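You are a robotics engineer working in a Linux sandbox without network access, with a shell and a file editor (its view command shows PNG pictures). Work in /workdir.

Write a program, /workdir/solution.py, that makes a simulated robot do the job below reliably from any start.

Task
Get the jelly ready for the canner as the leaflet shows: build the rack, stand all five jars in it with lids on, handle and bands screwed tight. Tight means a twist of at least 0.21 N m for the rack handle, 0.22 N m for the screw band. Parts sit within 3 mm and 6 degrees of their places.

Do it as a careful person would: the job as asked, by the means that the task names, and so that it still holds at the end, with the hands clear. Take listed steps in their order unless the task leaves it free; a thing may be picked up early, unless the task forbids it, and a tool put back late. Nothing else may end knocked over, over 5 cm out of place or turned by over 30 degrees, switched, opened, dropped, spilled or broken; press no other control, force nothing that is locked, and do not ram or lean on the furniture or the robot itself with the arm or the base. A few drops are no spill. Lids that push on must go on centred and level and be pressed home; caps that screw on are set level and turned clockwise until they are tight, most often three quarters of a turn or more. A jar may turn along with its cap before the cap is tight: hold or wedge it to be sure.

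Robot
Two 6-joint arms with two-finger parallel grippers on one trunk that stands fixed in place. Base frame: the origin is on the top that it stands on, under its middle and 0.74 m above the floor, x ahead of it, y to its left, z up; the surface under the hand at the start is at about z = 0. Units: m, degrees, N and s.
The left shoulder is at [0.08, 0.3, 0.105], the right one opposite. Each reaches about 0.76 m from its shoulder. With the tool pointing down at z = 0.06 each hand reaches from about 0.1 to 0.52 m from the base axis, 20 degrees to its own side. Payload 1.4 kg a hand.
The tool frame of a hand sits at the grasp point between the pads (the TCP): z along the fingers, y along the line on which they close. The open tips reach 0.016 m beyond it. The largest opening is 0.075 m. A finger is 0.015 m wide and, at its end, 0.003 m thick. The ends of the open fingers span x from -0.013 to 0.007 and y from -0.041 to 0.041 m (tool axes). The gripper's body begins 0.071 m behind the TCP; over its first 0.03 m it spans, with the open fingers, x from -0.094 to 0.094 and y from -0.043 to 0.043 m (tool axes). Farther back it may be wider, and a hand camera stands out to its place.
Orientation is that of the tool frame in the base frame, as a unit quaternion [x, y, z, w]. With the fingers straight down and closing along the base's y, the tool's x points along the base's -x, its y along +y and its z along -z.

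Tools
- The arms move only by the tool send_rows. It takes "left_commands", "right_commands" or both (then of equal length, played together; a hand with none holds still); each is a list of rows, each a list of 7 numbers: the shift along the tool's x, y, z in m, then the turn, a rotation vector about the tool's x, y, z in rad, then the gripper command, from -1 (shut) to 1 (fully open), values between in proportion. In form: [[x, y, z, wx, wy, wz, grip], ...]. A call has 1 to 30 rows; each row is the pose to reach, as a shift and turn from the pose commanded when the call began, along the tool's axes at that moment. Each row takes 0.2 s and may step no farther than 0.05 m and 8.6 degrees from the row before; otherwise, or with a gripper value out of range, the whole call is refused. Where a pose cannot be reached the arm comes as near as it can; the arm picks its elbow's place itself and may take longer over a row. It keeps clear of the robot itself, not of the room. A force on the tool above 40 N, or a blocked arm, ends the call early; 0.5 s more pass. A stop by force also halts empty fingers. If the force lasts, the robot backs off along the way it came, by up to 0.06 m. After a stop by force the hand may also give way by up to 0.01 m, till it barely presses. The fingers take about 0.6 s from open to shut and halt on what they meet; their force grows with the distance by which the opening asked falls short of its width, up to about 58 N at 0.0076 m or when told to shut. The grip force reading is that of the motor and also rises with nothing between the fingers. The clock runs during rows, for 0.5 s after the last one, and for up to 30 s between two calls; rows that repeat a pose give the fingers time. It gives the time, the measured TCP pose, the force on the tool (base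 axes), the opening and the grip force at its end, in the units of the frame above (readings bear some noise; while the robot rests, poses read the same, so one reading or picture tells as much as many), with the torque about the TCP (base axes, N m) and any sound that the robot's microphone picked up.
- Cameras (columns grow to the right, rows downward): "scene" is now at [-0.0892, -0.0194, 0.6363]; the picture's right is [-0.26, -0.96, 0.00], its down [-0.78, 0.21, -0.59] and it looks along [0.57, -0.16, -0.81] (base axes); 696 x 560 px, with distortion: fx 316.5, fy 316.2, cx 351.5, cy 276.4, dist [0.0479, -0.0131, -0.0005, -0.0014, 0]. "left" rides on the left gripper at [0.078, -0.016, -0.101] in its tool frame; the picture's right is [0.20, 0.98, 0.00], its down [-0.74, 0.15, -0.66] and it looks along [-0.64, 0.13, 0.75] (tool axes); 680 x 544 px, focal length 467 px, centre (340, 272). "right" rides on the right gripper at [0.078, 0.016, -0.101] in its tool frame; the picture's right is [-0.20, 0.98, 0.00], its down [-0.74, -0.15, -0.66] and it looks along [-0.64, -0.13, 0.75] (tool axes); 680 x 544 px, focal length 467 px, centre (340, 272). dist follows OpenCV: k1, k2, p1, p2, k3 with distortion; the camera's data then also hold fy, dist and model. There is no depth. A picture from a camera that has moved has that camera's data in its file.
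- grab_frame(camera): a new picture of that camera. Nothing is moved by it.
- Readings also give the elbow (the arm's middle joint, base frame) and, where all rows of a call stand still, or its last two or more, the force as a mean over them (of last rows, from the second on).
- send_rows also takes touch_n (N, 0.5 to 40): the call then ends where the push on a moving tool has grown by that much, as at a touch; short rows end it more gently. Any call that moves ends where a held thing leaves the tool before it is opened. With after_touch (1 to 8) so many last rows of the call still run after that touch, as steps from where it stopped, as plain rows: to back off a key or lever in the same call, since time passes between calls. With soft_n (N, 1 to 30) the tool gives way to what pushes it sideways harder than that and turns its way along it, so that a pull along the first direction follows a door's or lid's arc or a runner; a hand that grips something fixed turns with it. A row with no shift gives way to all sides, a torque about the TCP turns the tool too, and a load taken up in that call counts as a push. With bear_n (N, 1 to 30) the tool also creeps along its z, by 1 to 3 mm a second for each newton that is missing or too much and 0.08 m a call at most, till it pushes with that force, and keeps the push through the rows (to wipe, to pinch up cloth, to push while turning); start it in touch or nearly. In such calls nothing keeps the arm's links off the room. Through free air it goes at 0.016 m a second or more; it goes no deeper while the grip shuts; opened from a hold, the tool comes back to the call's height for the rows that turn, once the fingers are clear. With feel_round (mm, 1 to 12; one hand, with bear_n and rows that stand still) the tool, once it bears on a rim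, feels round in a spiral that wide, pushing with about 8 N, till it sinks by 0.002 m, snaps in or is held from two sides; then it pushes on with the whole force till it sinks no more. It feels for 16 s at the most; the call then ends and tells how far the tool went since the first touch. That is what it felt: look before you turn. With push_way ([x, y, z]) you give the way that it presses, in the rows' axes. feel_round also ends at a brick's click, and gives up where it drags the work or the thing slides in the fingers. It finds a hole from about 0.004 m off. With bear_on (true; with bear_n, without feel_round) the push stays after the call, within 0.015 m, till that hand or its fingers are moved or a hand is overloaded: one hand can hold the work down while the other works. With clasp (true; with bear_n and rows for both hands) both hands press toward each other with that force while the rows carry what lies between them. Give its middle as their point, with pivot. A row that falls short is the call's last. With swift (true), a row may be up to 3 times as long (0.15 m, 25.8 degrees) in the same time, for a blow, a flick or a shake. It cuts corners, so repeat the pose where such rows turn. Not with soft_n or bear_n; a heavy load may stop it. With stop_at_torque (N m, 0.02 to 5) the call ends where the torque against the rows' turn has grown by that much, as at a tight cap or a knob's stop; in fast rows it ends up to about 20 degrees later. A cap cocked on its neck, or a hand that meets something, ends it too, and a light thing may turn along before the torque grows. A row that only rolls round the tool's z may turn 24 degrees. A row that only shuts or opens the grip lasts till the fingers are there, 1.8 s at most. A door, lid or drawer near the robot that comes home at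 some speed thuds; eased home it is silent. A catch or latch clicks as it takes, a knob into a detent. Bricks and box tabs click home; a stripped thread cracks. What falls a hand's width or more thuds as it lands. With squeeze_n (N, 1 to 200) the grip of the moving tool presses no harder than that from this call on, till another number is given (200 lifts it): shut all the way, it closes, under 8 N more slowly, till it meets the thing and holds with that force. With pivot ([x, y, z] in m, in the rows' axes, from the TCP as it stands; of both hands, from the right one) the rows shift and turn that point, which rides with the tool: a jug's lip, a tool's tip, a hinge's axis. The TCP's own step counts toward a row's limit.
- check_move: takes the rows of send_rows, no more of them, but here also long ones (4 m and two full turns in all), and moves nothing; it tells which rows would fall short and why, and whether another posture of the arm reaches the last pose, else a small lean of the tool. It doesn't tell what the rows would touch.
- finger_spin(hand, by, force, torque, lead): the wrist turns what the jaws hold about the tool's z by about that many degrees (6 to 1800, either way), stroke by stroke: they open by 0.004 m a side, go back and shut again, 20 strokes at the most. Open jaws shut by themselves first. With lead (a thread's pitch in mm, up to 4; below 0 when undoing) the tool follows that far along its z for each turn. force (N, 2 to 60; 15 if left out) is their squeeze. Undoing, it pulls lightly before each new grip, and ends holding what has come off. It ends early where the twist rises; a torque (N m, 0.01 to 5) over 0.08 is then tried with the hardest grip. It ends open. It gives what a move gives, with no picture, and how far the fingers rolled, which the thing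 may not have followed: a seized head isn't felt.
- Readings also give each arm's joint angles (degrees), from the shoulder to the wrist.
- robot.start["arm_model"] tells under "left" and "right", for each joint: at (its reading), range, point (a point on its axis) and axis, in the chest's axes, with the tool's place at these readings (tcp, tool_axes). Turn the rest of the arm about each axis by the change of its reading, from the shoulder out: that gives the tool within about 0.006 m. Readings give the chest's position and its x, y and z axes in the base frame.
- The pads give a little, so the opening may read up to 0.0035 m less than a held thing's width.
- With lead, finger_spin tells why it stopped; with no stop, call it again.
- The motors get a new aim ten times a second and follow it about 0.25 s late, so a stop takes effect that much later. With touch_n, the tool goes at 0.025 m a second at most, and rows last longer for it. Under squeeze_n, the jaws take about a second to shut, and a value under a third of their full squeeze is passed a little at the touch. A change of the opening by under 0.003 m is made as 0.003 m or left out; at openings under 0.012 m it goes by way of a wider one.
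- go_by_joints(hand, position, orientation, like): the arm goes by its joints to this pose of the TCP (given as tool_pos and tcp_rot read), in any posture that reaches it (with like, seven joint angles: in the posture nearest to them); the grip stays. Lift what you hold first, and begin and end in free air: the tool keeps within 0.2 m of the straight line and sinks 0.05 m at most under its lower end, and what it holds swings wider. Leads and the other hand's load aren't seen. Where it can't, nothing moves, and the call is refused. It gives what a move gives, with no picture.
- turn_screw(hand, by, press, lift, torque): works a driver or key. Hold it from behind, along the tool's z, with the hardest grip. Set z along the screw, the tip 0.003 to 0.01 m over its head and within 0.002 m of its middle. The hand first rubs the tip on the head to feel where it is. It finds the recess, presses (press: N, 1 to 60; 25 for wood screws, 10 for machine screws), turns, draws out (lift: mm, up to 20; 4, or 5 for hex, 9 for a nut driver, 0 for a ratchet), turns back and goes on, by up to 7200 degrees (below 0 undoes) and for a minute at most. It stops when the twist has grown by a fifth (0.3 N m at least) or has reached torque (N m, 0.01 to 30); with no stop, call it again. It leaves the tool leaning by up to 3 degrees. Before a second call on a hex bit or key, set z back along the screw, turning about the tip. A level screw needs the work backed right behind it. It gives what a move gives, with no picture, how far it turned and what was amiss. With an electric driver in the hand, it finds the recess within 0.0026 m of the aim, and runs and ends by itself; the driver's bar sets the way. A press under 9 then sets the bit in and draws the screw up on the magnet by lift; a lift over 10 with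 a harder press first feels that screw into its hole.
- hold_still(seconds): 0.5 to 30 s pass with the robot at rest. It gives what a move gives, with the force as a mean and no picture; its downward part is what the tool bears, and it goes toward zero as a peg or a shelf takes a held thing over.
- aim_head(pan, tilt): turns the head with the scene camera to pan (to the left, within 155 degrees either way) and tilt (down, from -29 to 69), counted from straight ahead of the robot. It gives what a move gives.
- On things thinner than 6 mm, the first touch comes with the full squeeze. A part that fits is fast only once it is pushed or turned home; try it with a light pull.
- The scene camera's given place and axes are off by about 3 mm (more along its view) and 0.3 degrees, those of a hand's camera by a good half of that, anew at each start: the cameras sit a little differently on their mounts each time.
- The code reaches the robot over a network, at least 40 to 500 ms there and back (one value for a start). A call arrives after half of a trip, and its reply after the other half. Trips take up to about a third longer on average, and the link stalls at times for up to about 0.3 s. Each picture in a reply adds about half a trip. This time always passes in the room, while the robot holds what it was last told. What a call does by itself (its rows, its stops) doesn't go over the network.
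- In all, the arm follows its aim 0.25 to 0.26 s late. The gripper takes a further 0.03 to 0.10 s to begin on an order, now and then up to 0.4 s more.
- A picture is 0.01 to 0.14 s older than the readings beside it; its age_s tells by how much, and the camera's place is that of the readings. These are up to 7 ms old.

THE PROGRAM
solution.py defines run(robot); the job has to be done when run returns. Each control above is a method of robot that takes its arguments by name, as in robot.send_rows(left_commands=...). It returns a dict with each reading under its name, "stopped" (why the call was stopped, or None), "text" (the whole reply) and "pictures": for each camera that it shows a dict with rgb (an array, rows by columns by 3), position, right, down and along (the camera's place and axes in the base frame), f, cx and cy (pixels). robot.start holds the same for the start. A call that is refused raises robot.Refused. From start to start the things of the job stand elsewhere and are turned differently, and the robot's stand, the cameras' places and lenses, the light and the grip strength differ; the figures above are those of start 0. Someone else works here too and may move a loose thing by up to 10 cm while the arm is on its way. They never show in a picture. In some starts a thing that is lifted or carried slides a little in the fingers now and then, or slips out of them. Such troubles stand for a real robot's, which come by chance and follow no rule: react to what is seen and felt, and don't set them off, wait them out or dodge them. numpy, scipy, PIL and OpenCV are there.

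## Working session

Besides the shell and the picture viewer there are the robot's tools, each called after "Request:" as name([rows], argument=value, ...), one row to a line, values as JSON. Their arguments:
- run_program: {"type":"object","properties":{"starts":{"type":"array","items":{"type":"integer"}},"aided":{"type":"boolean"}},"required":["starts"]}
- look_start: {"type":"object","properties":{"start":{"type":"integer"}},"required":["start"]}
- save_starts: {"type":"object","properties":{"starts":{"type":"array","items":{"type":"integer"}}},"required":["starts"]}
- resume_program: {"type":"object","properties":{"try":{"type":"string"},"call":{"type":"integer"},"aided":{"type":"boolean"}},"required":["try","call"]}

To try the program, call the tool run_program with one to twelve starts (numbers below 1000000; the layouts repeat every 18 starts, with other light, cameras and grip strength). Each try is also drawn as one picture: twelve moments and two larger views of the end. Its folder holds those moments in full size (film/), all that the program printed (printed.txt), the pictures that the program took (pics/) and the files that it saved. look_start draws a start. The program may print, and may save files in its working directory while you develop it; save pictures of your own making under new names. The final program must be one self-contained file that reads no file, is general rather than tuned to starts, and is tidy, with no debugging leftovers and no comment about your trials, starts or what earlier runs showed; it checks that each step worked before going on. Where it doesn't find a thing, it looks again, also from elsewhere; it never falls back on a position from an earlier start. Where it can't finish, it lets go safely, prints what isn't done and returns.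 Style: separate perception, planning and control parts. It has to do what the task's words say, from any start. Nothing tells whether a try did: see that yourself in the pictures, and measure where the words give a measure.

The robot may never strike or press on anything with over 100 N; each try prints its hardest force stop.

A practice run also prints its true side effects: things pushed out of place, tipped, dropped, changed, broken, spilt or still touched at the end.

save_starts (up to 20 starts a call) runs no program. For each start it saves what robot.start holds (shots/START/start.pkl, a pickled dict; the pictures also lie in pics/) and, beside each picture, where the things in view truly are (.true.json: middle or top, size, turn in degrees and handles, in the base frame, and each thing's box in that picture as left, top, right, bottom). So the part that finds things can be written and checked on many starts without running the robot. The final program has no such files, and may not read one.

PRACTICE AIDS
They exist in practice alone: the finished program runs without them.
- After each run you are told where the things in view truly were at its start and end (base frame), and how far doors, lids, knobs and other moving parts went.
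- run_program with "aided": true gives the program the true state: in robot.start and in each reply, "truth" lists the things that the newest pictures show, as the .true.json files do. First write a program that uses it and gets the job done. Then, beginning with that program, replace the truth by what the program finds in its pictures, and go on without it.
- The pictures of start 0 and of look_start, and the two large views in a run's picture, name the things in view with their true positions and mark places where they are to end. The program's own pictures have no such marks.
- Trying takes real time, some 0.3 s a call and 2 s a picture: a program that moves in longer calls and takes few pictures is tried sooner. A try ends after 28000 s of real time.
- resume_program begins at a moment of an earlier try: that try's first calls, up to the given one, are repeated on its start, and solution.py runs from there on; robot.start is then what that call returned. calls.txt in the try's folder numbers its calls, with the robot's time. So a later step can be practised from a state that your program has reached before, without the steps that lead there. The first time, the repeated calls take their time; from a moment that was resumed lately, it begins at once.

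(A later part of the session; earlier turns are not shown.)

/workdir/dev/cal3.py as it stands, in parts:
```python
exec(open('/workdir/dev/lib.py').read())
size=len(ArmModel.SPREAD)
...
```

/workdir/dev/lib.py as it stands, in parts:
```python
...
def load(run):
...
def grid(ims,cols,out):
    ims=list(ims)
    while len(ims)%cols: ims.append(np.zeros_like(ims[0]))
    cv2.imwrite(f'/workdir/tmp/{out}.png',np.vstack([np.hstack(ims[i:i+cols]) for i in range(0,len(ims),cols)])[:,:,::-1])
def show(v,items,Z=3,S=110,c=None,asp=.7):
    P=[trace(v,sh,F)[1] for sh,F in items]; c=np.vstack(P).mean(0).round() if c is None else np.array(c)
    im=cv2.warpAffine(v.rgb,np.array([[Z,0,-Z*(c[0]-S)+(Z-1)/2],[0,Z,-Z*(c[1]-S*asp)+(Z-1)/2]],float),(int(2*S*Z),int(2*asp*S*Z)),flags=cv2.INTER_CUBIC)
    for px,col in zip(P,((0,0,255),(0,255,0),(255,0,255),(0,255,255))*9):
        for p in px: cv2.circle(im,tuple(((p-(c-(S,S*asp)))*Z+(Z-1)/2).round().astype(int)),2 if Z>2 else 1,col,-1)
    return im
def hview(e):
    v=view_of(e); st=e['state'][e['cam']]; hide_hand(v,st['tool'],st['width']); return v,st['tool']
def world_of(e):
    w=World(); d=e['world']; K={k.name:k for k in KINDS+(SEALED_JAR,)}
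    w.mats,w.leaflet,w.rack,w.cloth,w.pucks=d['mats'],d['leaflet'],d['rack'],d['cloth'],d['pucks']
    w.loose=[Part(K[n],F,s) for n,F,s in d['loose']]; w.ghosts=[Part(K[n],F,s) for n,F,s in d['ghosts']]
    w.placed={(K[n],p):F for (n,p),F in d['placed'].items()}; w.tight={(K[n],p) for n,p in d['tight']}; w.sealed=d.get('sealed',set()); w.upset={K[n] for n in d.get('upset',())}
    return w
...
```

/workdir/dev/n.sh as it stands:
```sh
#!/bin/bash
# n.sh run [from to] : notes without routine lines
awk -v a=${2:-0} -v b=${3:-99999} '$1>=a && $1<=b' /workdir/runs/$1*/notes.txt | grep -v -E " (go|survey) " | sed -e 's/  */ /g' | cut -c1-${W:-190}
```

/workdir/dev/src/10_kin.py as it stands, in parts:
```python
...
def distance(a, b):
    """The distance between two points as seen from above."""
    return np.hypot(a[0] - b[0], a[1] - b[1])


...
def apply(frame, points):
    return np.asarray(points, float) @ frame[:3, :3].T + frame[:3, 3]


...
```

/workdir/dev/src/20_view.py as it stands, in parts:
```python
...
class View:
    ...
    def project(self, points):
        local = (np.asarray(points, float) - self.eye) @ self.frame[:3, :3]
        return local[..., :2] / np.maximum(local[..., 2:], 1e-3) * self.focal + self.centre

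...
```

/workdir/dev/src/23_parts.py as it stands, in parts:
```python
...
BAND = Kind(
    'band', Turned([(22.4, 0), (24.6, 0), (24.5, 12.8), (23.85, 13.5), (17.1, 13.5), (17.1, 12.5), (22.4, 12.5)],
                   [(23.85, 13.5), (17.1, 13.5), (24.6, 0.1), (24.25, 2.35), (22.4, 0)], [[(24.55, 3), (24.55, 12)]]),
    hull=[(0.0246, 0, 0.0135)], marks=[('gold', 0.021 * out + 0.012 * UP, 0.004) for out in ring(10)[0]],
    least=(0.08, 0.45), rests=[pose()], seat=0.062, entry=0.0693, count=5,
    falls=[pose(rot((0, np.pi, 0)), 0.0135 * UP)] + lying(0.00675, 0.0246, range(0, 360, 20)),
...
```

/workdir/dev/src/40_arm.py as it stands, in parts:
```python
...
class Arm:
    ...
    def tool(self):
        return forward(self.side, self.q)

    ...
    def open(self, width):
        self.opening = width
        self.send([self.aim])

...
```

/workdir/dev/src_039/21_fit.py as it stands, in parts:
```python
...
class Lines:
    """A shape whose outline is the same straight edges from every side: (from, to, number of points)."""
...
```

```bash
cd /workdir; W=170 dev/n.sh 039_start28 880 1420
```

```text
 882 #474 p104 racked fit=0.86 moved=(1.2 -0.2 -0.6|0.0 0.1 -0.0)
 882 #474 p104 SEATED lid place=2 off=(0.3 -1.2 -0.6|0.1 0.0 -0.0) T[lid +7,+2 z66 y-140 t0] T[jel +8,+3 z6 y-124 t0]
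 882 #475 p105 HOP lid left grip0 lean30 from (316,112,19.0 t0) to 1 (325,-115,68.0 t0) cost 0.9 q[-36 -4 43 -69 2 4]
 900 #480 p106 locate lid fit=0.72 (318,114,16.6 t1) moved=(1.2 2.6 -2.4|1.0 0.9 -0.0) T[lid +4,+1 z17 y-90 t0]
 902 #482 p107 locate lid fit=0.79 (318,112,15.5 t1) moved=(0.3 -2.2 -1.2|0.5 0.4 -0.0) T[lid +4,+3 z17 y-90 t0]
 907 #484 p107 shut width=42.50 miss=(-0.2 -0.2 -1.1|0.1 0.1 0.1) moved=(0.1 0.1 -1.0|-0.0 0.1 0.1)
 914 #488 p108 in hand lid fit=0.76 moved=(-0.4 0.3 -0.4|-0.4 0.8 0.2)
 914 #488 p108 racked fit=0.70 moved=(-2.2 -4.2 1.2|-0.0 -0.1 0.0)
 914 #488 p108 aim miss=(-2.7 -4.9 -0.0|-0.6 0.1 -0.0)
 916 #490 p109 in hand lid fit=0.65 moved=(0.1 0.0 -0.1|-0.0 0.1 0.0)
 916 #490 p109 racked fit=0.68 moved=(-0.6 -0.1 1.0|-0.0 0.0 0.0)
 916 #490 p109 aim miss=(-0.2 0.4 0.0|-0.2 -0.1 0.2)
 928 #497 p109 trim n=7 miss=[-0.22 0.36]
 931 #498 p109 lowered sunk=-5.94 off=[0.6 -2.3] T[lid +4,+1 z75 y-92 t2]
 934 #501 p110 in hand lid fit=0.69 moved=(0.1 -0.0 -0.2|-0.0 -0.1 0.0)
 934 #501 p110 racked fit=0.68 moved=(1.1 -1.4 2.3|-0.2 -0.0 -0.0)
 934 #501 p110 aim miss=(1.4 -2.0 -0.0|0.2 0.1 -0.0)
 938 #503 p110 trim n=2 miss=[-0.16 0.13]
 941 #504 p110 lowered sunk=-4.98 off=[1.1 -2.0] T[lid +5,+2 z74 y-93 t2]
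 943 #507 p111 in hand lid fit=0.68 moved=(0.1 0.0 0.0|-0.0 0.2 0.0)
 943 #507 p111 racked fit=0.68 moved=(-0.5 0.7 1.2|-0.1 -0.2 -0.0)
 943 #507 p111 aim miss=(-0.5 1.8 0.0|-0.1 0.0 0.0)
 950 #511 p111 trim n=4 miss=[0.46 -0.11]
 954 #512 p111 lowered sunk=-5.61 off=[-0.47 0.39] T[lid +4,+3 z75 y-93 t0]
 956 #515 p112 in hand lid fit=0.68 moved=(-0.1 -0.0 -0.0|0.1 -0.2 -0.0)
 956 #515 p112 racked fit=0.67 moved=(0.2 0.2 1.7|-0.1 -0.1 0.0)
 956 #515 p112 aim miss=(1.3 0.8 0.0|0.3 0.3 0.1)
 968 #522 p112 trim n=7 miss=[-0.33 -0.17]
 971 #523 p112 lowered sunk=-5.68 off=[0.38 0.46] T[lid +4,+3 z74 y-92 t2]
 979 #528 p113 in hand lid fit=0.81 moved=(-0.0 -0.1 0.1|0.2 -0.1 -0.1)
 984 #530 p113 set down (394,27,15.9 t0) T[lid +4,+6 z17 y-90 t0]
 999 #537 p114 HOP lid right grip0 lean10 from (394,25,19.0 t0) to 4 (438,-167,68.0 t0) cost 0.3 q[ 44 47 -31 -26 1 4]
 1008 #540 p115 locate lid fit=0.86 (396,29,20.4 t0) moved=(1.9 3.5 1.4|0.3 -0.1 -0.0) T[lid +2,+2 z17 y-90 t0]
 1010 #542 p116 locate lid fit=0.87 (396,28,21.0 t0) moved=(0.4 -0.6 0.6|0.5 -0.1 0.0) T[lid +2,+3 z17 y-90 t0]
 1016 #545 p116 shut width=42.50 miss=(0.1 0.4 2.6|0.1 -0.2 0.1) moved=(-0.8 -0.3 -1.9|-0.1 0.2 0.0)
 1023 #549 p117 in hand lid fit=0.68 moved=(-0.2 -0.1 0.6|-0.2 -0.5 0.0)
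 1023 #549 p117 racked fit=0.72 moved=(1.7 -0.6 1.1|0.2 0.2 0.0)
 1023 #549 p117 aim miss=(0.9 -0.3 -0.0|-0.1 0.8 -0.1)
 1025 #550 p117 trim n=1 miss=[-0.16 -0.12]
 1028 #551 p117 lowered sunk=4.47 off=[-0.06 1.02] T[lid +4,+4 z66 y-163 t0]
 1032 #555 p118 racked fit=0.68 moved=(-0.1 -0.2 -0.9|0.1 0.1 -0.0)
 1032 #555 p118 SEATED lid place=4 off=(-0.2 0.0 -0.9|0.1 -0.1 -0.0) T[lid +5,+4 z66 y-163 t0] T[jel +6,+4 z6 y97 t0]
 1032 #556 p119 HOP lid right grip0 lean30 from (317,199,19.0 t0) to 1 (323,-120,68.0 t0) cost 1.6 q[ 60 53 -39 -41 -14 -26]
 1041 #560 p120 locate lid fit=0.67 (321,203,23.4 t2) moved=(3.9 3.8 4.4|1.6 -0.0 -0.0) T[lid +1,+0 z17 y-90 t0]
 1043 #562 p121 locate lid fit=0.72 (320,202,24.3 t1) moved=(-1.1 -1.0 0.9|1.2 0.4 -0.0) T[lid +2,+1 z17 y-90 t0]
 1049 #565 p121 shut width=42.60 miss=(-0.6 1.1 -0.2|0.2 -0.1 0.1) moved=(0.4 -0.1 0.5|0.1 0.1 -0.0)
 1056 #568 p122 in hand lid fit=0.68 moved=(-1.0 0.0 -0.6|-0.4 -0.3 0.2)
 1056 #568 p122 racked fit=0.65 moved=(1.0 1.4 1.9|0.2 -0.1 0.0)
 1056 #568 p122 aim miss=(2.3 3.7 -0.0|0.3 0.2 -0.0)
 1058 #570 p123 in hand lid fit=0.69 moved=(-0.1 0.1 -0.0|-0.3 -0.2 0.2)
 1058 #570 p123 racked fit=0.65 moved=(-0.5 -0.2 1.7|0.1 -0.1 0.0)
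 1058 #570 p123 aim miss=(-0.2 -0.3 -0.0|-0.0 0.2 -0.2)
 1058 #570 p123 trim n=0 miss=[-0.21 -0.31]
 1062 #571 p123 lowered sunk=0.10 off=[-0.76 0.74] T[lid +4,+3 z68 y146 t1]
 1066 #575 p124 racked fit=0.65 moved=(0.4 -1.2 0.1|0.1 0.0 -0.0)
 1066 #575 p124 SEATED lid place=1 off=(-1.0 -0.8 0.1|0.1 -0.1 -0.0) T[lid +4,+3 z66 y146 t0] T[jel +5,+2 z6 y-90 t0]
 1066 #576 p125 HOP band right grip0 lean-10 from (135,-504,0.0 t0) to 1 (324,-119,62.0 t0) cost 0.3 q[-70 13 28 -31 0 0]
 1078 #579 p126 locate band fit=0.58 (135,-501,2.4 t1) moved=(0.2 2.5 2.4|0.7 0.0 0.0) T[ban +88,+142 z8 y-104 t0]
 1080 #581 p127 locate band fit=0.69 (135,-502,3.8 t0) moved=(0.2 -0.4 1.4|-0.3 0.4 0.0) T[ban +88,+143 z8 y-104 t0]
 1084 #583 p127 shut width=49.00 miss=(0.7 0.6 1.0|-0.1 0.0 0.2) moved=(-0.3 0.3 -1.4|0.4 0.0 -0.1)
 1098 #588 p128 in hand band fit=0.76 moved=(0.3 0.2 -0.4|0.4 -1.1 0.1)
 1098 #588 p128 racked fit=0.68 moved=(-1.1 -1.3 0.2|-0.3 0.1 0.0)
 1098 #588 p128 aim miss=(0.2 -0.1 0.0|-0.8 0.3 -0.0)
 1106 #593 p128 tilted on foot=[0.2 -0.0 -3.8] T[ban -200,+155 z0 y126 t0]
 1109 #596 p129 in hand band fit=0.70 moved=(-0.3 0.1 -0.4|-0.2 -3.1 -0.1)
 1109 #596 p129 racked fit=0.51 moved=(-1.6 -2.2 -0.1|-0.1 0.0 0.0)
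 1109 #596 p129 aim miss=(0.8 0.7 -0.0|-2.4 -1.5 0.3)
 1111 #598 p130 in hand band fit=0.72 moved=(-0.1 0.1 0.0|-0.4 -0.3 -0.1)
 1111 #598 p130 racked fit=0.52 moved=(-0.4 -1.0 -0.1|0.1 -0.0 -0.0)
 1111 #598 p130 aim miss=(1.1 -1.3 0.0|-0.4 -1.0 0.1)
 1120 #603 p130 tilted on foot=[1.0 3.3 -3.9] T[ban -198,+159 z0 y126 t0]
 1123 #606 p131 in hand band fit=0.72 moved=(-0.0 0.1 -0.2|-0.3 -1.1 -0.1)
 1123 #606 p131 racked fit=0.47 moved=(0.4 -0.8 0.1|-0.1 -0.0 0.0)
 1123 #606 p131 aim miss=(1.6 -0.4 0.0|-0.7 -0.9 0.1)
 1131 #611 p131 tilted on foot=[0.3 2.8 -3.5] T[ban -198,+159 z0 y126 t0]
 1134 #614 p132 in hand band fit=0.70 moved=(-0.1 0.0 0.1|-0.2 -0.3 -0.1)
 1134 #614 p132 racked fit=0.54 moved=(1.5 4.3 0.4|0.1 -0.1 0.0)
 1134 #614 p132 aim miss=(3.4 4.4 0.0|-0.5 -0.7 0.1)
 1136 #616 p133 in hand band fit=0.71 moved=(0.0 0.1 -0.0|-0.3 -0.0 -0.1)
 1136 #616 p133 racked fit=0.47 moved=(-5.2 -0.3 -0.0|0.0 0.2 0.0)
 1136 #616 p133 aim miss=(-2.0 1.6 0.0|0.2 -1.2 0.6)
 1138 #618 p134 in hand band fit=0.71 moved=(0.1 0.0 -0.1|-0.1 0.0 -0.0)
 1138 #618 p134 racked fit=0.47 moved=(4.6 6.9 0.6|0.2 -0.1 -0.0)
 1138 #618 p134 aim miss=(5.3 7.1 0.0|0.0 -0.0 0.3)
 1140 #620 p135 in hand band fit=0.69 moved=(-0.0 0.0 0.0|0.0 -0.0 0.0)
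 1140 #620 p135 racked fit=0.37 moved=(-3.2 -2.1 -0.1|-0.1 0.1 0.0)
 1142 #622 p136 in hand band fit=0.70 moved=(-0.3 -0.0 1.0|-0.1 1.1 -0.0)
 1142 #622 p136 racked fit=0.33 moved=(-5.7 -4.9 -0.3|-0.0 0.1 -0.0)
 1142 #622 p136 SETBACK the band or its place doesn't show aim_at:2102 < put_in:2159 < install:2356 < attempt:2498
 1149 #625 p136 ASTRAY by=[-0.1 -2.5 -0.6 2.4 3.5 -0.4]
 1152 #628 p137 in hand band fit=0.29 moved=(-2.7 -0.7 -4.0|0.1 -2.5 0.0)
 1152 #628 p137 in hand band fit=0.43 moved=(-0.8 -0.6 -20.1|0.0 -18.1 0.0)
 1160 #630 p137 set down (158,-198,44.9 t23) T[ban -52,+201 z0 y126 t0]
 1164 #633 p137 ASTRAY by=[-22.2 27.2 16.1 2.9 9.3 -14.2]
 1177 #638 p138 HOP band right grip0 lean0 from (175,-166,0.0 t0) to 1 (322,-113,62.0 t0) cost 0.2 q[ 49 -6 45 -40 0 -1]
 1188 #641 p139 locate band fit=0.21 (187,-171,0.7 t0) moved=(12.4 -4.9 0.7|-0.1 -0.1 -0.0) T[ban -64,+206 z0 y126 t0]
 1188 #641 p139 SETBACK the band is not where it was take:2010 < install:2351 < attempt:2498
 1207 #647 p141 rack fit=0.47 moved=(0.5 -4.5 1.0|-0.2 -0.5 0.4)
 1343 #698 p165 HOP band right grip0 lean10 from (219,-463,8.0 t0) to 0 (400,-106,62.0 t0) cost 0.8 q[-46 -5 42 -47 1 4]
 1349 #700 p166 locate band fit=0.78 (217,-466,9.3 t1) moved=(-2.7 -3.4 1.3|-1.0 0.3 0.0) T[ban +6,+107 z8 y-104 t0]
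 1351 #702 p167 locate band fit=0.84 (218,-468,10.6 t1) moved=(0.8 -1.2 1.3|-1.2 -0.1 0.0) T[ban +6,+108 z8 y-104 t0]
 1357 #705 p167 shut width=47.90 miss=(0.1 0.1 -0.1|-0.2 0.2 0.1) moved=(-0.5 -1.4 0.7|-0.2 -0.0 -0.2)
 1367 #709 p168 in hand band fit=0.82 moved=(2.0 0.1 0.9|0.7 -1.2 -0.1)
 1367 #709 p168 racked fit=0.62 moved=(-0.7 3.9 0.5|0.2 0.2 -0.0)
 1367 #709 p168 aim miss=(0.6 4.8 0.0|-0.9 1.7 0.3)
 1369 #711 p169 in hand band fit=0.81 moved=(0.1 -0.0 -0.2|0.1 0.1 -0.0)
 1369 #711 p169 racked fit=0.58 moved=(0.7 0.2 -0.0|0.2 0.0 -0.0)
 1369 #711 p169 aim miss=(2.2 1.4 0.0|0.3 -0.2 0.1)
 1371 #713 p170 in hand band fit=0.82 moved=(0.0 -0.0 -0.1|0.0 0.0 -0.0)
 1371 #713 p170 racked fit=0.60 moved=(0.6 -1.2 -0.1|0.2 0.1 -0.0)
 1371 #713 p170 aim miss=(1.6 -0.1 0.0|-0.1 -0.3 -0.1)
 1380 #718 p170 tilted on foot=[0.30 1.32 -0.43] T[ban -277,+138 z0 y126 t0]
 1382 #721 p171 in hand band fit=0.82 moved=(0.2 0.0 -0.2|-0.0 0.3 -0.0)
 1382 #721 p171 racked fit=0.57 moved=(-1.9 2.7 0.6|0.0 0.3 -0.0)
 1382 #721 p171 aim miss=(-1.4 3.0 -0.0|0.3 -0.1 0.0)
 1384 #723 p172 in hand band fit=0.83 moved=(-0.2 -0.0 0.2|0.0 -0.2 -0.0)
 1384 #723 p172 racked fit=0.52 moved=(1.7 -1.2 0.5|-0.0 -0.1 0.0)
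 1384 #723 p172 aim miss=(1.6 -2.6 0.0|-0.3 0.5 0.4)
 1386 #725 p173 in hand band fit=0.84 moved=(0.1 0.0 -0.1|-0.0 0.1 -0.0)
 1386 #725 p173 racked fit=0.56 moved=(-0.4 0.2 0.3|0.0 0.2 0.0)
 1386 #725 p173 aim miss=(0.2 -0.3 -0.0|0.1 0.0 -0.3)
 1395 #730 p173 tilted on foot=[-1.4 0.9 -5.8] T[ban -277,+136 z0 y126 t0]
 1399 #734 p174 racked fit=0.65 moved=(-1.5 0.7 1.9|0.1 -0.3 0.0)
 1399 #734 p174 SEATED band place=0 off=(0.0 1.7 1.9|-0.2 -0.2 0.0) T[ban -276,+136 z0 y126 t0] T[jel +5,+4 z6 y147 t0]
 1399 #734 p174 TURNING right deg=90.00 q=[36.9 28.6 -10.9 -17.7 0.0 -79.6]
 1403 #736 p175 racked fit=0.65 moved=(0.5 -0.8 2.5|0.3 0.1 0.0)
 1405 #738 p176 racked fit=0.72 moved=(0.6 -0.2 0.4|0.1 0.0 0.0)
 1410 #741 p176 shut width=48.70 miss=(-1.1 0.3 -0.9|-0.1 0.2 0.2) moved=(-0.2 0.0 -0.1|-0.0 0.0 0.0)
 1413 #742 p176 stroke deg=90.00 z=64.84 twist=0.13 force=[-2.6 -0.7 5.3] T[ban -276,+137 z0 y126 t0] T[pla -21,-57 z0 y-94 t0]
 1419 #746 p177 racked fit=0.70 moved=(-2.2 1.0 -0.9|0.0 -0.0 0.0)
```

```bash
cd /workdir; cat > tmp/x.py <<'E'
exec(open('/workdir/dev/lib.py').read())
log,P=load('039_start28')
ims=[]
for n in (128,129,131,134,136,137,168,171,173):
    e=P[n]; v,tool=hview(e); st=e['state'][e['cam']]; w=world_of(e)
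    c=v.project(apply(tool,(0,0,0.03)))
    im=show(v,[(BAND.shape,tool@st['cargo'][1])],Z=2,S=125,c=c+(0,0),asp=.8); im=show(v,[(Lines([((0,0,0),(0,0,.001),2)]),tool)],Z=2,S=125,c=c,asp=.8)
    cv2.putText(im,str(n),(5,25),0,.8,(255,255,0),2); ims.append(im)
grid(ims,3,'o')
E
python3 tmp/x.py
```

```text
(no output)
```

View /workdir/tmp/o.png

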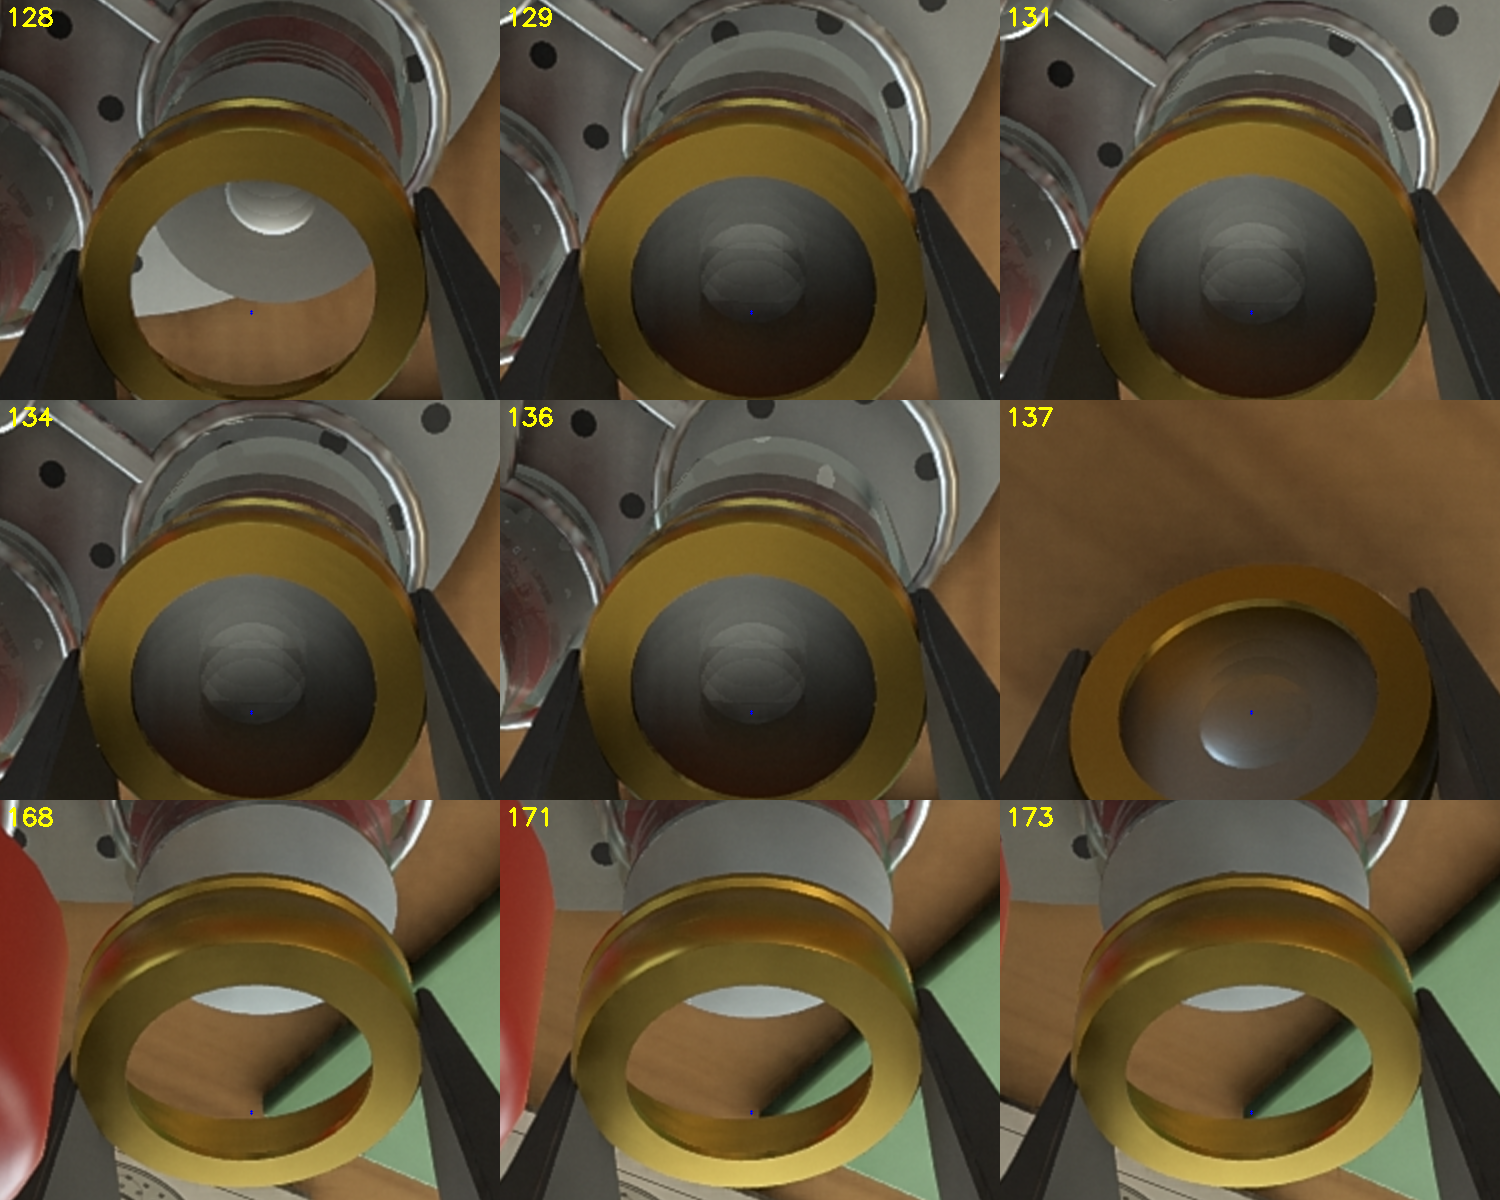

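```bash
cd /workdir; for r in 19 28 48 32 35; do echo "== $r"; grep -E "tilted on|SEATED band|RUN DOWN|SETBACK.*band" runs/039_start$r/notes.txt | sed -e 's/  */ /g' | cut -c1-110; done
```

```text
== 19
 1310 #729 p157 SETBACK the band is not where it was take:2010 < install:2351 < attempt:2498
 1401 #773 p172 tilted on foot=[1.44 -0.97 1.98] T[ban -3,-2 z69 y8 t0]
 1414 #783 p174 tilted on foot=[-0.2 -2.2 -3.9] T[ban -5,-3 z62 y11 t0]
 1430 #797 p178 tilted on foot=[-0.7 1.2 -4.3] T[ban -5,-1 z62 y14 t0]
 1440 #808 p183 SETBACK the band or its place doesn't show aim_at:2102 < put_in:2159 < install:2356 < attempt:
 1489 #829 p188 SETBACK the band is not where it was take:2010 < install:2351 < attempt:2498
 1528 #851 p196 SETBACK the band or its place doesn't show aim_at:2102 < put_in:2159 < install:2356 < attempt:
 1590 #886 p207 SETBACK the band or its place doesn't show aim_at:2102 < put_in:2159 < install:2356 < attempt:
 1648 #920 p216 SETBACK the band or its place doesn't show aim_at:2102 < put_in:2159 < install:2356 < attempt:
== 28
 1106 #593 p128 tilted on foot=[0.2 -0.0 -3.8] T[ban -200,+155 z0 y126 t0]
 1120 #603 p130 tilted on foot=[1.0 3.3 -3.9] T[ban -198,+159 z0 y126 t0]
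 1131 #611 p131 tilted on foot=[0.3 2.8 -3.5] T[ban -198,+159 z0 y126 t0]
 1142 #622 p136 SETBACK the band or its place doesn't show aim_at:2102 < put_in:2159 < install:2356 < attempt:
 1188 #641 p139 SETBACK the band is not where it was take:2010 < install:2351 < attempt:2498
 1380 #718 p170 tilted on foot=[0.30 1.32 -0.43] T[ban -277,+138 z0 y126 t0]
 1395 #730 p173 tilted on foot=[-1.4 0.9 -5.8] T[ban -277,+136 z0 y126 t0]
 1399 #734 p174 SEATED band place=0 off=(0.0 1.7 1.9|-0.2 -0.2 0.0) T[ban -276,+136 z0 y126 t0] T[jel +5,+4 z6
 1472 #775 p181 RUN DOWN top=64.84 now=61.23 strokes=5
 1743 #919 p216 tilted on foot=[1.7 0.8 -2.5] T[ban +7,+3 z66 y-87 t3]
 1756 #929 p218 tilted on foot=[2.0 -0.0 -1.0] T[ban +7,+4 z69 y-86 t0]
 1768 #937 p219 tilted on foot=[2.2 -0.2 -2.4] T[ban +7,+4 z68 y-87 t0]
 1780 #945 p220 tilted on foot=[-0.8 -0.2 -6.5] T[ban +5,+3 z62 y-96 t1]
 1784 #949 p221 SEATED band place=4 off=(-1.3 1.2 -0.8|-0.0 -0.0 0.0) T[ban +5,+3 z62 y-96 t0] T[jel +5,+3 z6 
 1866 #998 p229 RUN DOWN top=63.61 now=59.75 strokes=6
 2114 #1132 p262 SETBACK the band is not where it was take:2010 < install:2351 < attempt:2498
 2257 #1206 p293 SETBACK the band or its place doesn't show aim_at:2102 < put_in:2159 < install:2356 < attempt
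 2448 #1293 p327 SETBACK the band or its place doesn't show aim_at:2102 < put_in:2159 < install:2356 < attempt
 2607 #1373 p356 tilted on foot=[-0.0 0.5 -6.3] T[ban +6,+3 z62 y101 t1]
 2611 #1377 p357 SEATED band place=2 off=(-0.7 -0.0 0.2|-0.1 -0.2 0.0) T[ban +6,+3 z62 y101 t0] T[jel +6,+3 z6
 2683 #1417 p364 RUN DOWN top=62.24 now=57.08 strokes=5
 2933 #1540 p402 SETBACK the band or its place doesn't show aim_at:2102 < put_in:2159 < install:2356 < attempt
 3090 #1622 p434 SETBACK the band or its place doesn't show aim_at:2102 < put_in:2159 < install:2356 < attempt
 3299 #1714 p468 tilted on foot=[-0.4 -0.0 -6.7] T[ban +6,+3 z59 y-84 t2]
 3303 #1718 p469 SEATED band place=1 off=(3.2 4.3 -0.4|0.0 -0.0 -0.0) T[ban +1,+7 z6 y-99 t0] T[jel +2,-68 z6 
 3303 #1718 p469 SETBACK the band doesn't sit well check_seat:2377 < install:2357 < attempt:2498
 3330 #1726 p471 SETBACK the band is not where it was take:2010 < install:2351 < attempt:2498
 3433 #1755 p483 SETBACK the band is not where it was take:2010 < install:2351 < attempt:2498
 3548 #1806 p505 SETBACK no band is within reach install:2347 < attempt:2498
== 48
 943 #521 p119 tilted on foot=[-1.7 0.7 -6.3] T[ban -2,+3 z62 y-15 t0]
 947 #525 p120 SEATED band place=3 off=(-3.0 1.6 2.4|-0.2 -0.0 -0.0) T[ban -2,+4 z62 y-15 t0] T[jel -2,+4 z6 y
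 1024 #572 p128 RUN DOWN top=63.97 now=59.60 strokes=6
 1175 #647 p138 tilted on foot=[-0.9 2.7 -0.7] T[ban -2,-76 z57 y-133 t0]
 1186 #655 p139 tilted on foot=[-0.7 -0.8 -6.0] T[ban -1,-77 z57 y-133 t0]
 1191 #659 p140 SEATED band place=2 off=(-2.5 -0.6 2.1|0.1 0.1 0.0) T[ban -1,-77 z57 y-133 t0] T[jel -2,+1 z6 
 1274 #706 p148 RUN DOWN top=64.50 now=61.31 strokes=6
 1399 #768 p160 tilted on foot=[2.1 0.1 -1.2] T[ban +3,+3 z68 y167 t1]
 1410 #776 p161 tilted on foot=[0.7 -0.9 -2.6] T[ban +1,+2 z67 y167 t1]
 1422 #784 p162 tilted on foot=[0.6 -0.5 -2.7] T[ban +1,+3 z66 y166 t3]
 1436 #794 p164 tilted on foot=[-0.5 -0.8 -6.9] T[ban -0,+2 z62 y166 t0]
 1440 #798 p165 SEATED band place=4 off=(-0.5 -0.7 -0.0|-0.0 -0.0 0.0) T[ban +0,+3 z62 y166 t0] T[jel +0,+3 z6
 1527 #843 p172 RUN DOWN top=63.34 now=58.45 strokes=5
 1682 #924 p183 tilted on foot=[3.0 0.5 -2.8] T[ban -120,-35 z57 y-133 t0]
 1693 #932 p184 tilted on foot=[1.56 0.12 -1.91] T[ban -120,-35 z57 y-133 t0]
 1705 #940 p185 tilted on foot=[0.3 0.8 -7.3] T[ban -120,-35 z57 y-133 t0]
 1709 #944 p186 SEATED band place=0 off=(0.8 -0.8 0.2|-0.1 -0.0 0.0) T[ban -120,-35 z57 y-133 t0] T[jel -0,+3 
 1803 #995 p194 RUN DOWN top=61.85 now=57.98 strokes=6
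 1920 #1069 p198 SETBACK the right arm was stopped: stopped in row 1 (right hand): the held thing left the too
 2335 #1236 p245 SETBACK the fingers missed the band close_on:1998 < take:2021 < install:2351 < attempt:2498
 2371 #1260 p253 SETBACK the band or its place doesn't show aim_at:2102 < put_in:2159 < install:2356 < attempt
 2447 #1291 p260 tilted on foot=[2.0 0.6 -2.7] T[ban -0,+3 z67 y-23 t2]
 2461 #1301 p262 tilted on foot=[3.1 -0.1 -0.6] T[ban +1,+2 z67 y-22 t5]
 2476 #1313 p265 tilted on foot=[1.11 -0.74 -1.61] T[ban -0,+2 z67 y-19 t7]
 2489 #1323 p267 tilted on foot=[1.2 -2.2 1.4] T[ban -0,-0 z71 y-18 t2]
 2491 #1324 p267 SETBACK the band doesn't go into its place put_in:2163 < install:2356 < attempt:2498
 2554 #1359 p275 tilted on foot=[3.0 -2.0 0.9] T[ban +1,+1 z71 y34 t1]
 2570 #1373 p279 tilted on foot=[2.5 -2.6 0.4] T[ban +1,+0 z71 y34 t2]
 2580 #1384 p284 SETBACK the band or its place doesn't show aim_at:2102 < put_in:2159 < install:2356 < attempt
 2662 #1416 p291 tilted on foot=[2.0 -0.4 1.1] T[ban +1,+2 z71 y-25 t2]
 2673 #1424 p292 tilted on foot=[1.99 0.01 -0.03] T[ban +1,+3 z69 y-24 t4]
 2686 #1434 p294 tilted on foot=[1.76 -1.68 0.18] T[ban +0,+1 z68 y-23 t4]
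 2699 #1444 p296 tilted on foot=[1.60 -1.22 -0.23] T[ban +1,+1 z67 y-22 t6]
 2701 #1445 p296 SETBACK the band doesn't go into its place put_in:2163 < install:2356 < attempt:2498
 2759 #1475 p301 tilted on foot=[0.98 -0.81 -0.57] T[ban -0,+1 z67 y-21 t7]
 2776 #1489 p305 tilted on foot=[0.0 -0.2 -7.5] T[ban -1,+1 z62 y-9 t2]
 2780 #1493 p306 SEATED band place=1 off=(-1.0 -1.5 -0.0|0.0 -0.0 0.0) T[ban -1,-0 z62 y-9 t0] T[jel -1,-0 z6 
 2867 #1548 p315 RUN DOWN top=62.41 now=57.96 strokes=7
== 32
 1134 #558 p148 tilted on foot=[0.0 0.9 -4.9] T[ban -114,+165 z-2 y-127 t14]
 1138 #562 p149 SEATED band place=2 off=(-1.1 0.6 1.6|0.0 0.0 0.0) T[ban -114,+165 z-2 y-127 t14] T[jel +5,+4 
 1205 #601 p156 RUN DOWN top=64.66 now=60.65 strokes=5
 1342 #685 p168 tilted on foot=[-0.0 -0.1 -6.2] T[ban +5,+6 z62 y-156 t1]
 1346 #689 p169 SEATED band place=1 off=(0.7 -1.0 0.4|0.2 -0.2 -0.0) T[ban +5,+6 z62 y-156 t0] T[jel +5,+6 z6 
 1414 #729 p176 RUN DOWN top=64.48 now=61.06 strokes=5
 1489 #782 p180 SETBACK the right arm was stopped: stopped in row 1 (right hand): the held thing left the tool
== 35
 1558 #832 p216 tilted on foot=[0.4 3.6 -2.2] T[ban -68,+109 z-2 y133 t12]
 1568 #840 p217 tilted on foot=[1.1 0.4 -2.8] T[ban -67,+108 z-2 y133 t12]
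 1578 #848 p218 tilted on foot=[0.44 0.66 0.67] T[ban -66,+109 z-2 y133 t12]
 1590 #858 p220 tilted on foot=[0.21 0.79 1.32] T[ban -67,+108 z-2 y133 t12]
 1591 #859 p220 SETBACK the band doesn't go into its place put_in:2163 < install:2356 < attempt:2498
 1645 #889 p225 tilted on foot=[1.44 0.65 0.71] T[ban -67,+108 z-2 y133 t12]
 1656 #899 p227 tilted on foot=[0.61 -1.70 0.95] T[ban -66,+109 z-2 y133 t12]
 1666 #907 p228 tilted on foot=[0.45 -0.01 1.29] T[ban -66,+109 z-2 y133 t12]
 1676 #915 p229 tilted on foot=[0.5 -3.5 1.4] T[ban -66,+108 z-2 y133 t12]
 1678 #916 p229 SETBACK the band doesn't go into its place put_in:2163 < install:2356 < attempt:2498
 1766 #951 p237 tilted on foot=[-0.1 -0.1 -7.0] T[ban -144,+93 z-2 y133 t12]
 1770 #955 p238 SEATED band place=1 off=(-0.2 0.2 0.2|0.1 -0.1 0.0) T[ban -144,+93 z-2 y133 t12] T[jel +8,+1 z
 1836 #997 p245 RUN DOWN top=62.37 now=57.92 strokes=5
 1986 #1097 p258 tilted on foot=[2.8 -0.7 -1.9] T[ban +11,+4 z69 y59 t1]
 1995 #1105 p259 tilted on foot=[2.1 0.2 -1.6] T[ban +9,+5 z69 y59 t1]
 2006 #1113 p260 tilted on foot=[4.3 1.0 -2.6] T[ban +12,+6 z68 y58 t1]
 2016 #1121 p261 tilted on foot=[2.5 -0.5 -3.2] T[ban +10,+4 z68 y58 t1]
 2017 #1122 p261 SETBACK the band doesn't go into its place put_in:2163 < install:2356 < attempt:2498
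 2071 #1151 p267 tilted on foot=[0.9 -2.3 4.3] T[ban +6,+1 z70 y-169 t3]
 2081 #1159 p268 tilted on foot=[-2.0 -0.4 -5.2] T[ban +4,+2 z62 y-168 t0]
 2084 #1163 p269 SEATED band place=2 off=(-1.6 0.8 3.0|0.1 0.2 -0.0) T[ban +3,+2 z62 y-168 t0] T[jel +3,+2 z6 
 2171 #1208 p276 RUN DOWN top=62.96 now=59.42 strokes=5
 2324 #1312 p290 tilted on foot=[1.0 1.2 -2.2] T[ban +9,+5 z69 y58 t1]
 2334 #1320 p291 tilted on foot=[2.1 -0.0 -1.9] T[ban +9,+5 z69 y58 t1]
 2344 #1328 p292 tilted on foot=[2.4 0.9 -2.0] T[ban +10,+5 z69 y57 t1]
 2354 #1336 p293 tilted on foot=[1.23 -0.87 -1.90] T[ban +9,+4 z69 y57 t1]
 2356 #1337 p293 SETBACK the band doesn't go into its place put_in:2163 < install:2356 < attempt:2498
```

```bash
cd /workdir; cat > tmp/x.py <<'E'
exec(open('/workdir/dev/lib.py').read())
ims=[]
for run,ns in (('35',(215,216,217,219,257,258,259,261)),('48',(159,160,161,162,259,260,262,265))):
  log,P=load('039_start'+run)
  for n in ns:
    e=P[n]; 
    if e['cam']=='scene': ims.append(np.zeros_like(ims[0])); continue
    v,tool=hview(e); st=e['state'][e['cam']]; w=world_of(e)
    c=v.project(apply(tool,(0,0,0.045)))
    im=show(v,[(Lines([((0,0,0),(0,0,.001),2)]),tool)],Z=1.6,S=125,c=c,asp=.9)
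    cv2.putText(im,run+':'+str(n),(5,25),0,.8,(255,255,0),2); ims.append(im)
    p=apply(tool,(0,0,0.02)); print(run,n,[(t['name'][:3],(np.array(t['centre'])*1e3).round(1).tolist(),round(t['tilt'])) for t in e['truth'] if distance(t['centre'],p)<.035])
grid(ims,4,'o')
E
python3 tmp/x.py
```

```text
35 215 [('fla', [299.0, -85.0, 68.0], 0), ('sma', [298.0, -86.0, 37.0], 0)]
35 216 [('fla', [299.0, -85.0, 68.0], 0), ('sma', [298.0, -86.0, 37.0], 0)]
35 217 [('fla', [299.0, -81.0, 69.0], 5), ('sma', [298.0, -85.0, 37.0], 0)]
35 219 [('fla', [300.0, -80.0, 69.0], 6), ('sma', [298.0, -85.0, 37.0], 0)]
35 257 [('sma', [416.0, -130.0, 37.0], 0), ('fla', [415.0, -127.0, 69.0], 4), ('scr', [415.0, -128.0, 99.0], 1)]
35 258 [('sma', [416.0, -130.0, 37.0], 0), ('fla', [415.0, -127.0, 69.0], 4), ('scr', [417.0, -129.0, 98.0], 3)]
35 259 [('sma', [416.0, -130.0, 37.0], 0), ('fla', [416.0, -130.0, 68.0], 0), ('scr', [418.0, -129.0, 100.0], 3)]
35 261 [('sma', [416.0, -130.0, 37.0], 0), ('fla', [421.0, -129.0, 69.0], 6), ('scr', [417.0, -128.0, 102.0], 3)]
48 159 [('sma', [321.0, -38.0, 37.0], 0), ('fla', [320.0, -37.0, 68.0], 0), ('scr', [318.0, -36.0, 99.0], 4)]
48 160 [('sma', [321.0, -38.0, 37.0], 0), ('fla', [320.0, -37.0, 68.0], 0), ('scr', [322.0, -36.0, 99.0], 4)]
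48 161 [('sma', [323.0, -38.0, 37.0], 0), ('fla', [324.0, -38.0, 68.0], 0), ('scr', [322.0, -37.0, 99.0], 4)]
48 162 [('sma', [322.0, -38.0, 37.0], 0), ('fla', [323.0, -39.0, 68.0], 0), ('scr', [324.0, -37.0, 100.0], 4)]
48 259 [('scr', [199.0, 220.0, 15.0], 0)]
48 260 [('fla', [321.0, 87.0, 68.0], 0), ('sma', [321.0, 87.0, 37.0], 0), ('scr', [322.0, 87.0, 100.0], 4)]
48 262 [('fla', [324.0, 88.0, 69.0], 5), ('sma', [321.0, 86.0, 37.0], 0), ('scr', [322.0, 85.0, 99.0], 4)]
48 265 [('fla', [327.0, 88.0, 69.0], 6), ('sma', [322.0, 87.0, 37.0], 0), ('scr', [322.0, 87.0, 99.0], 4)]
```

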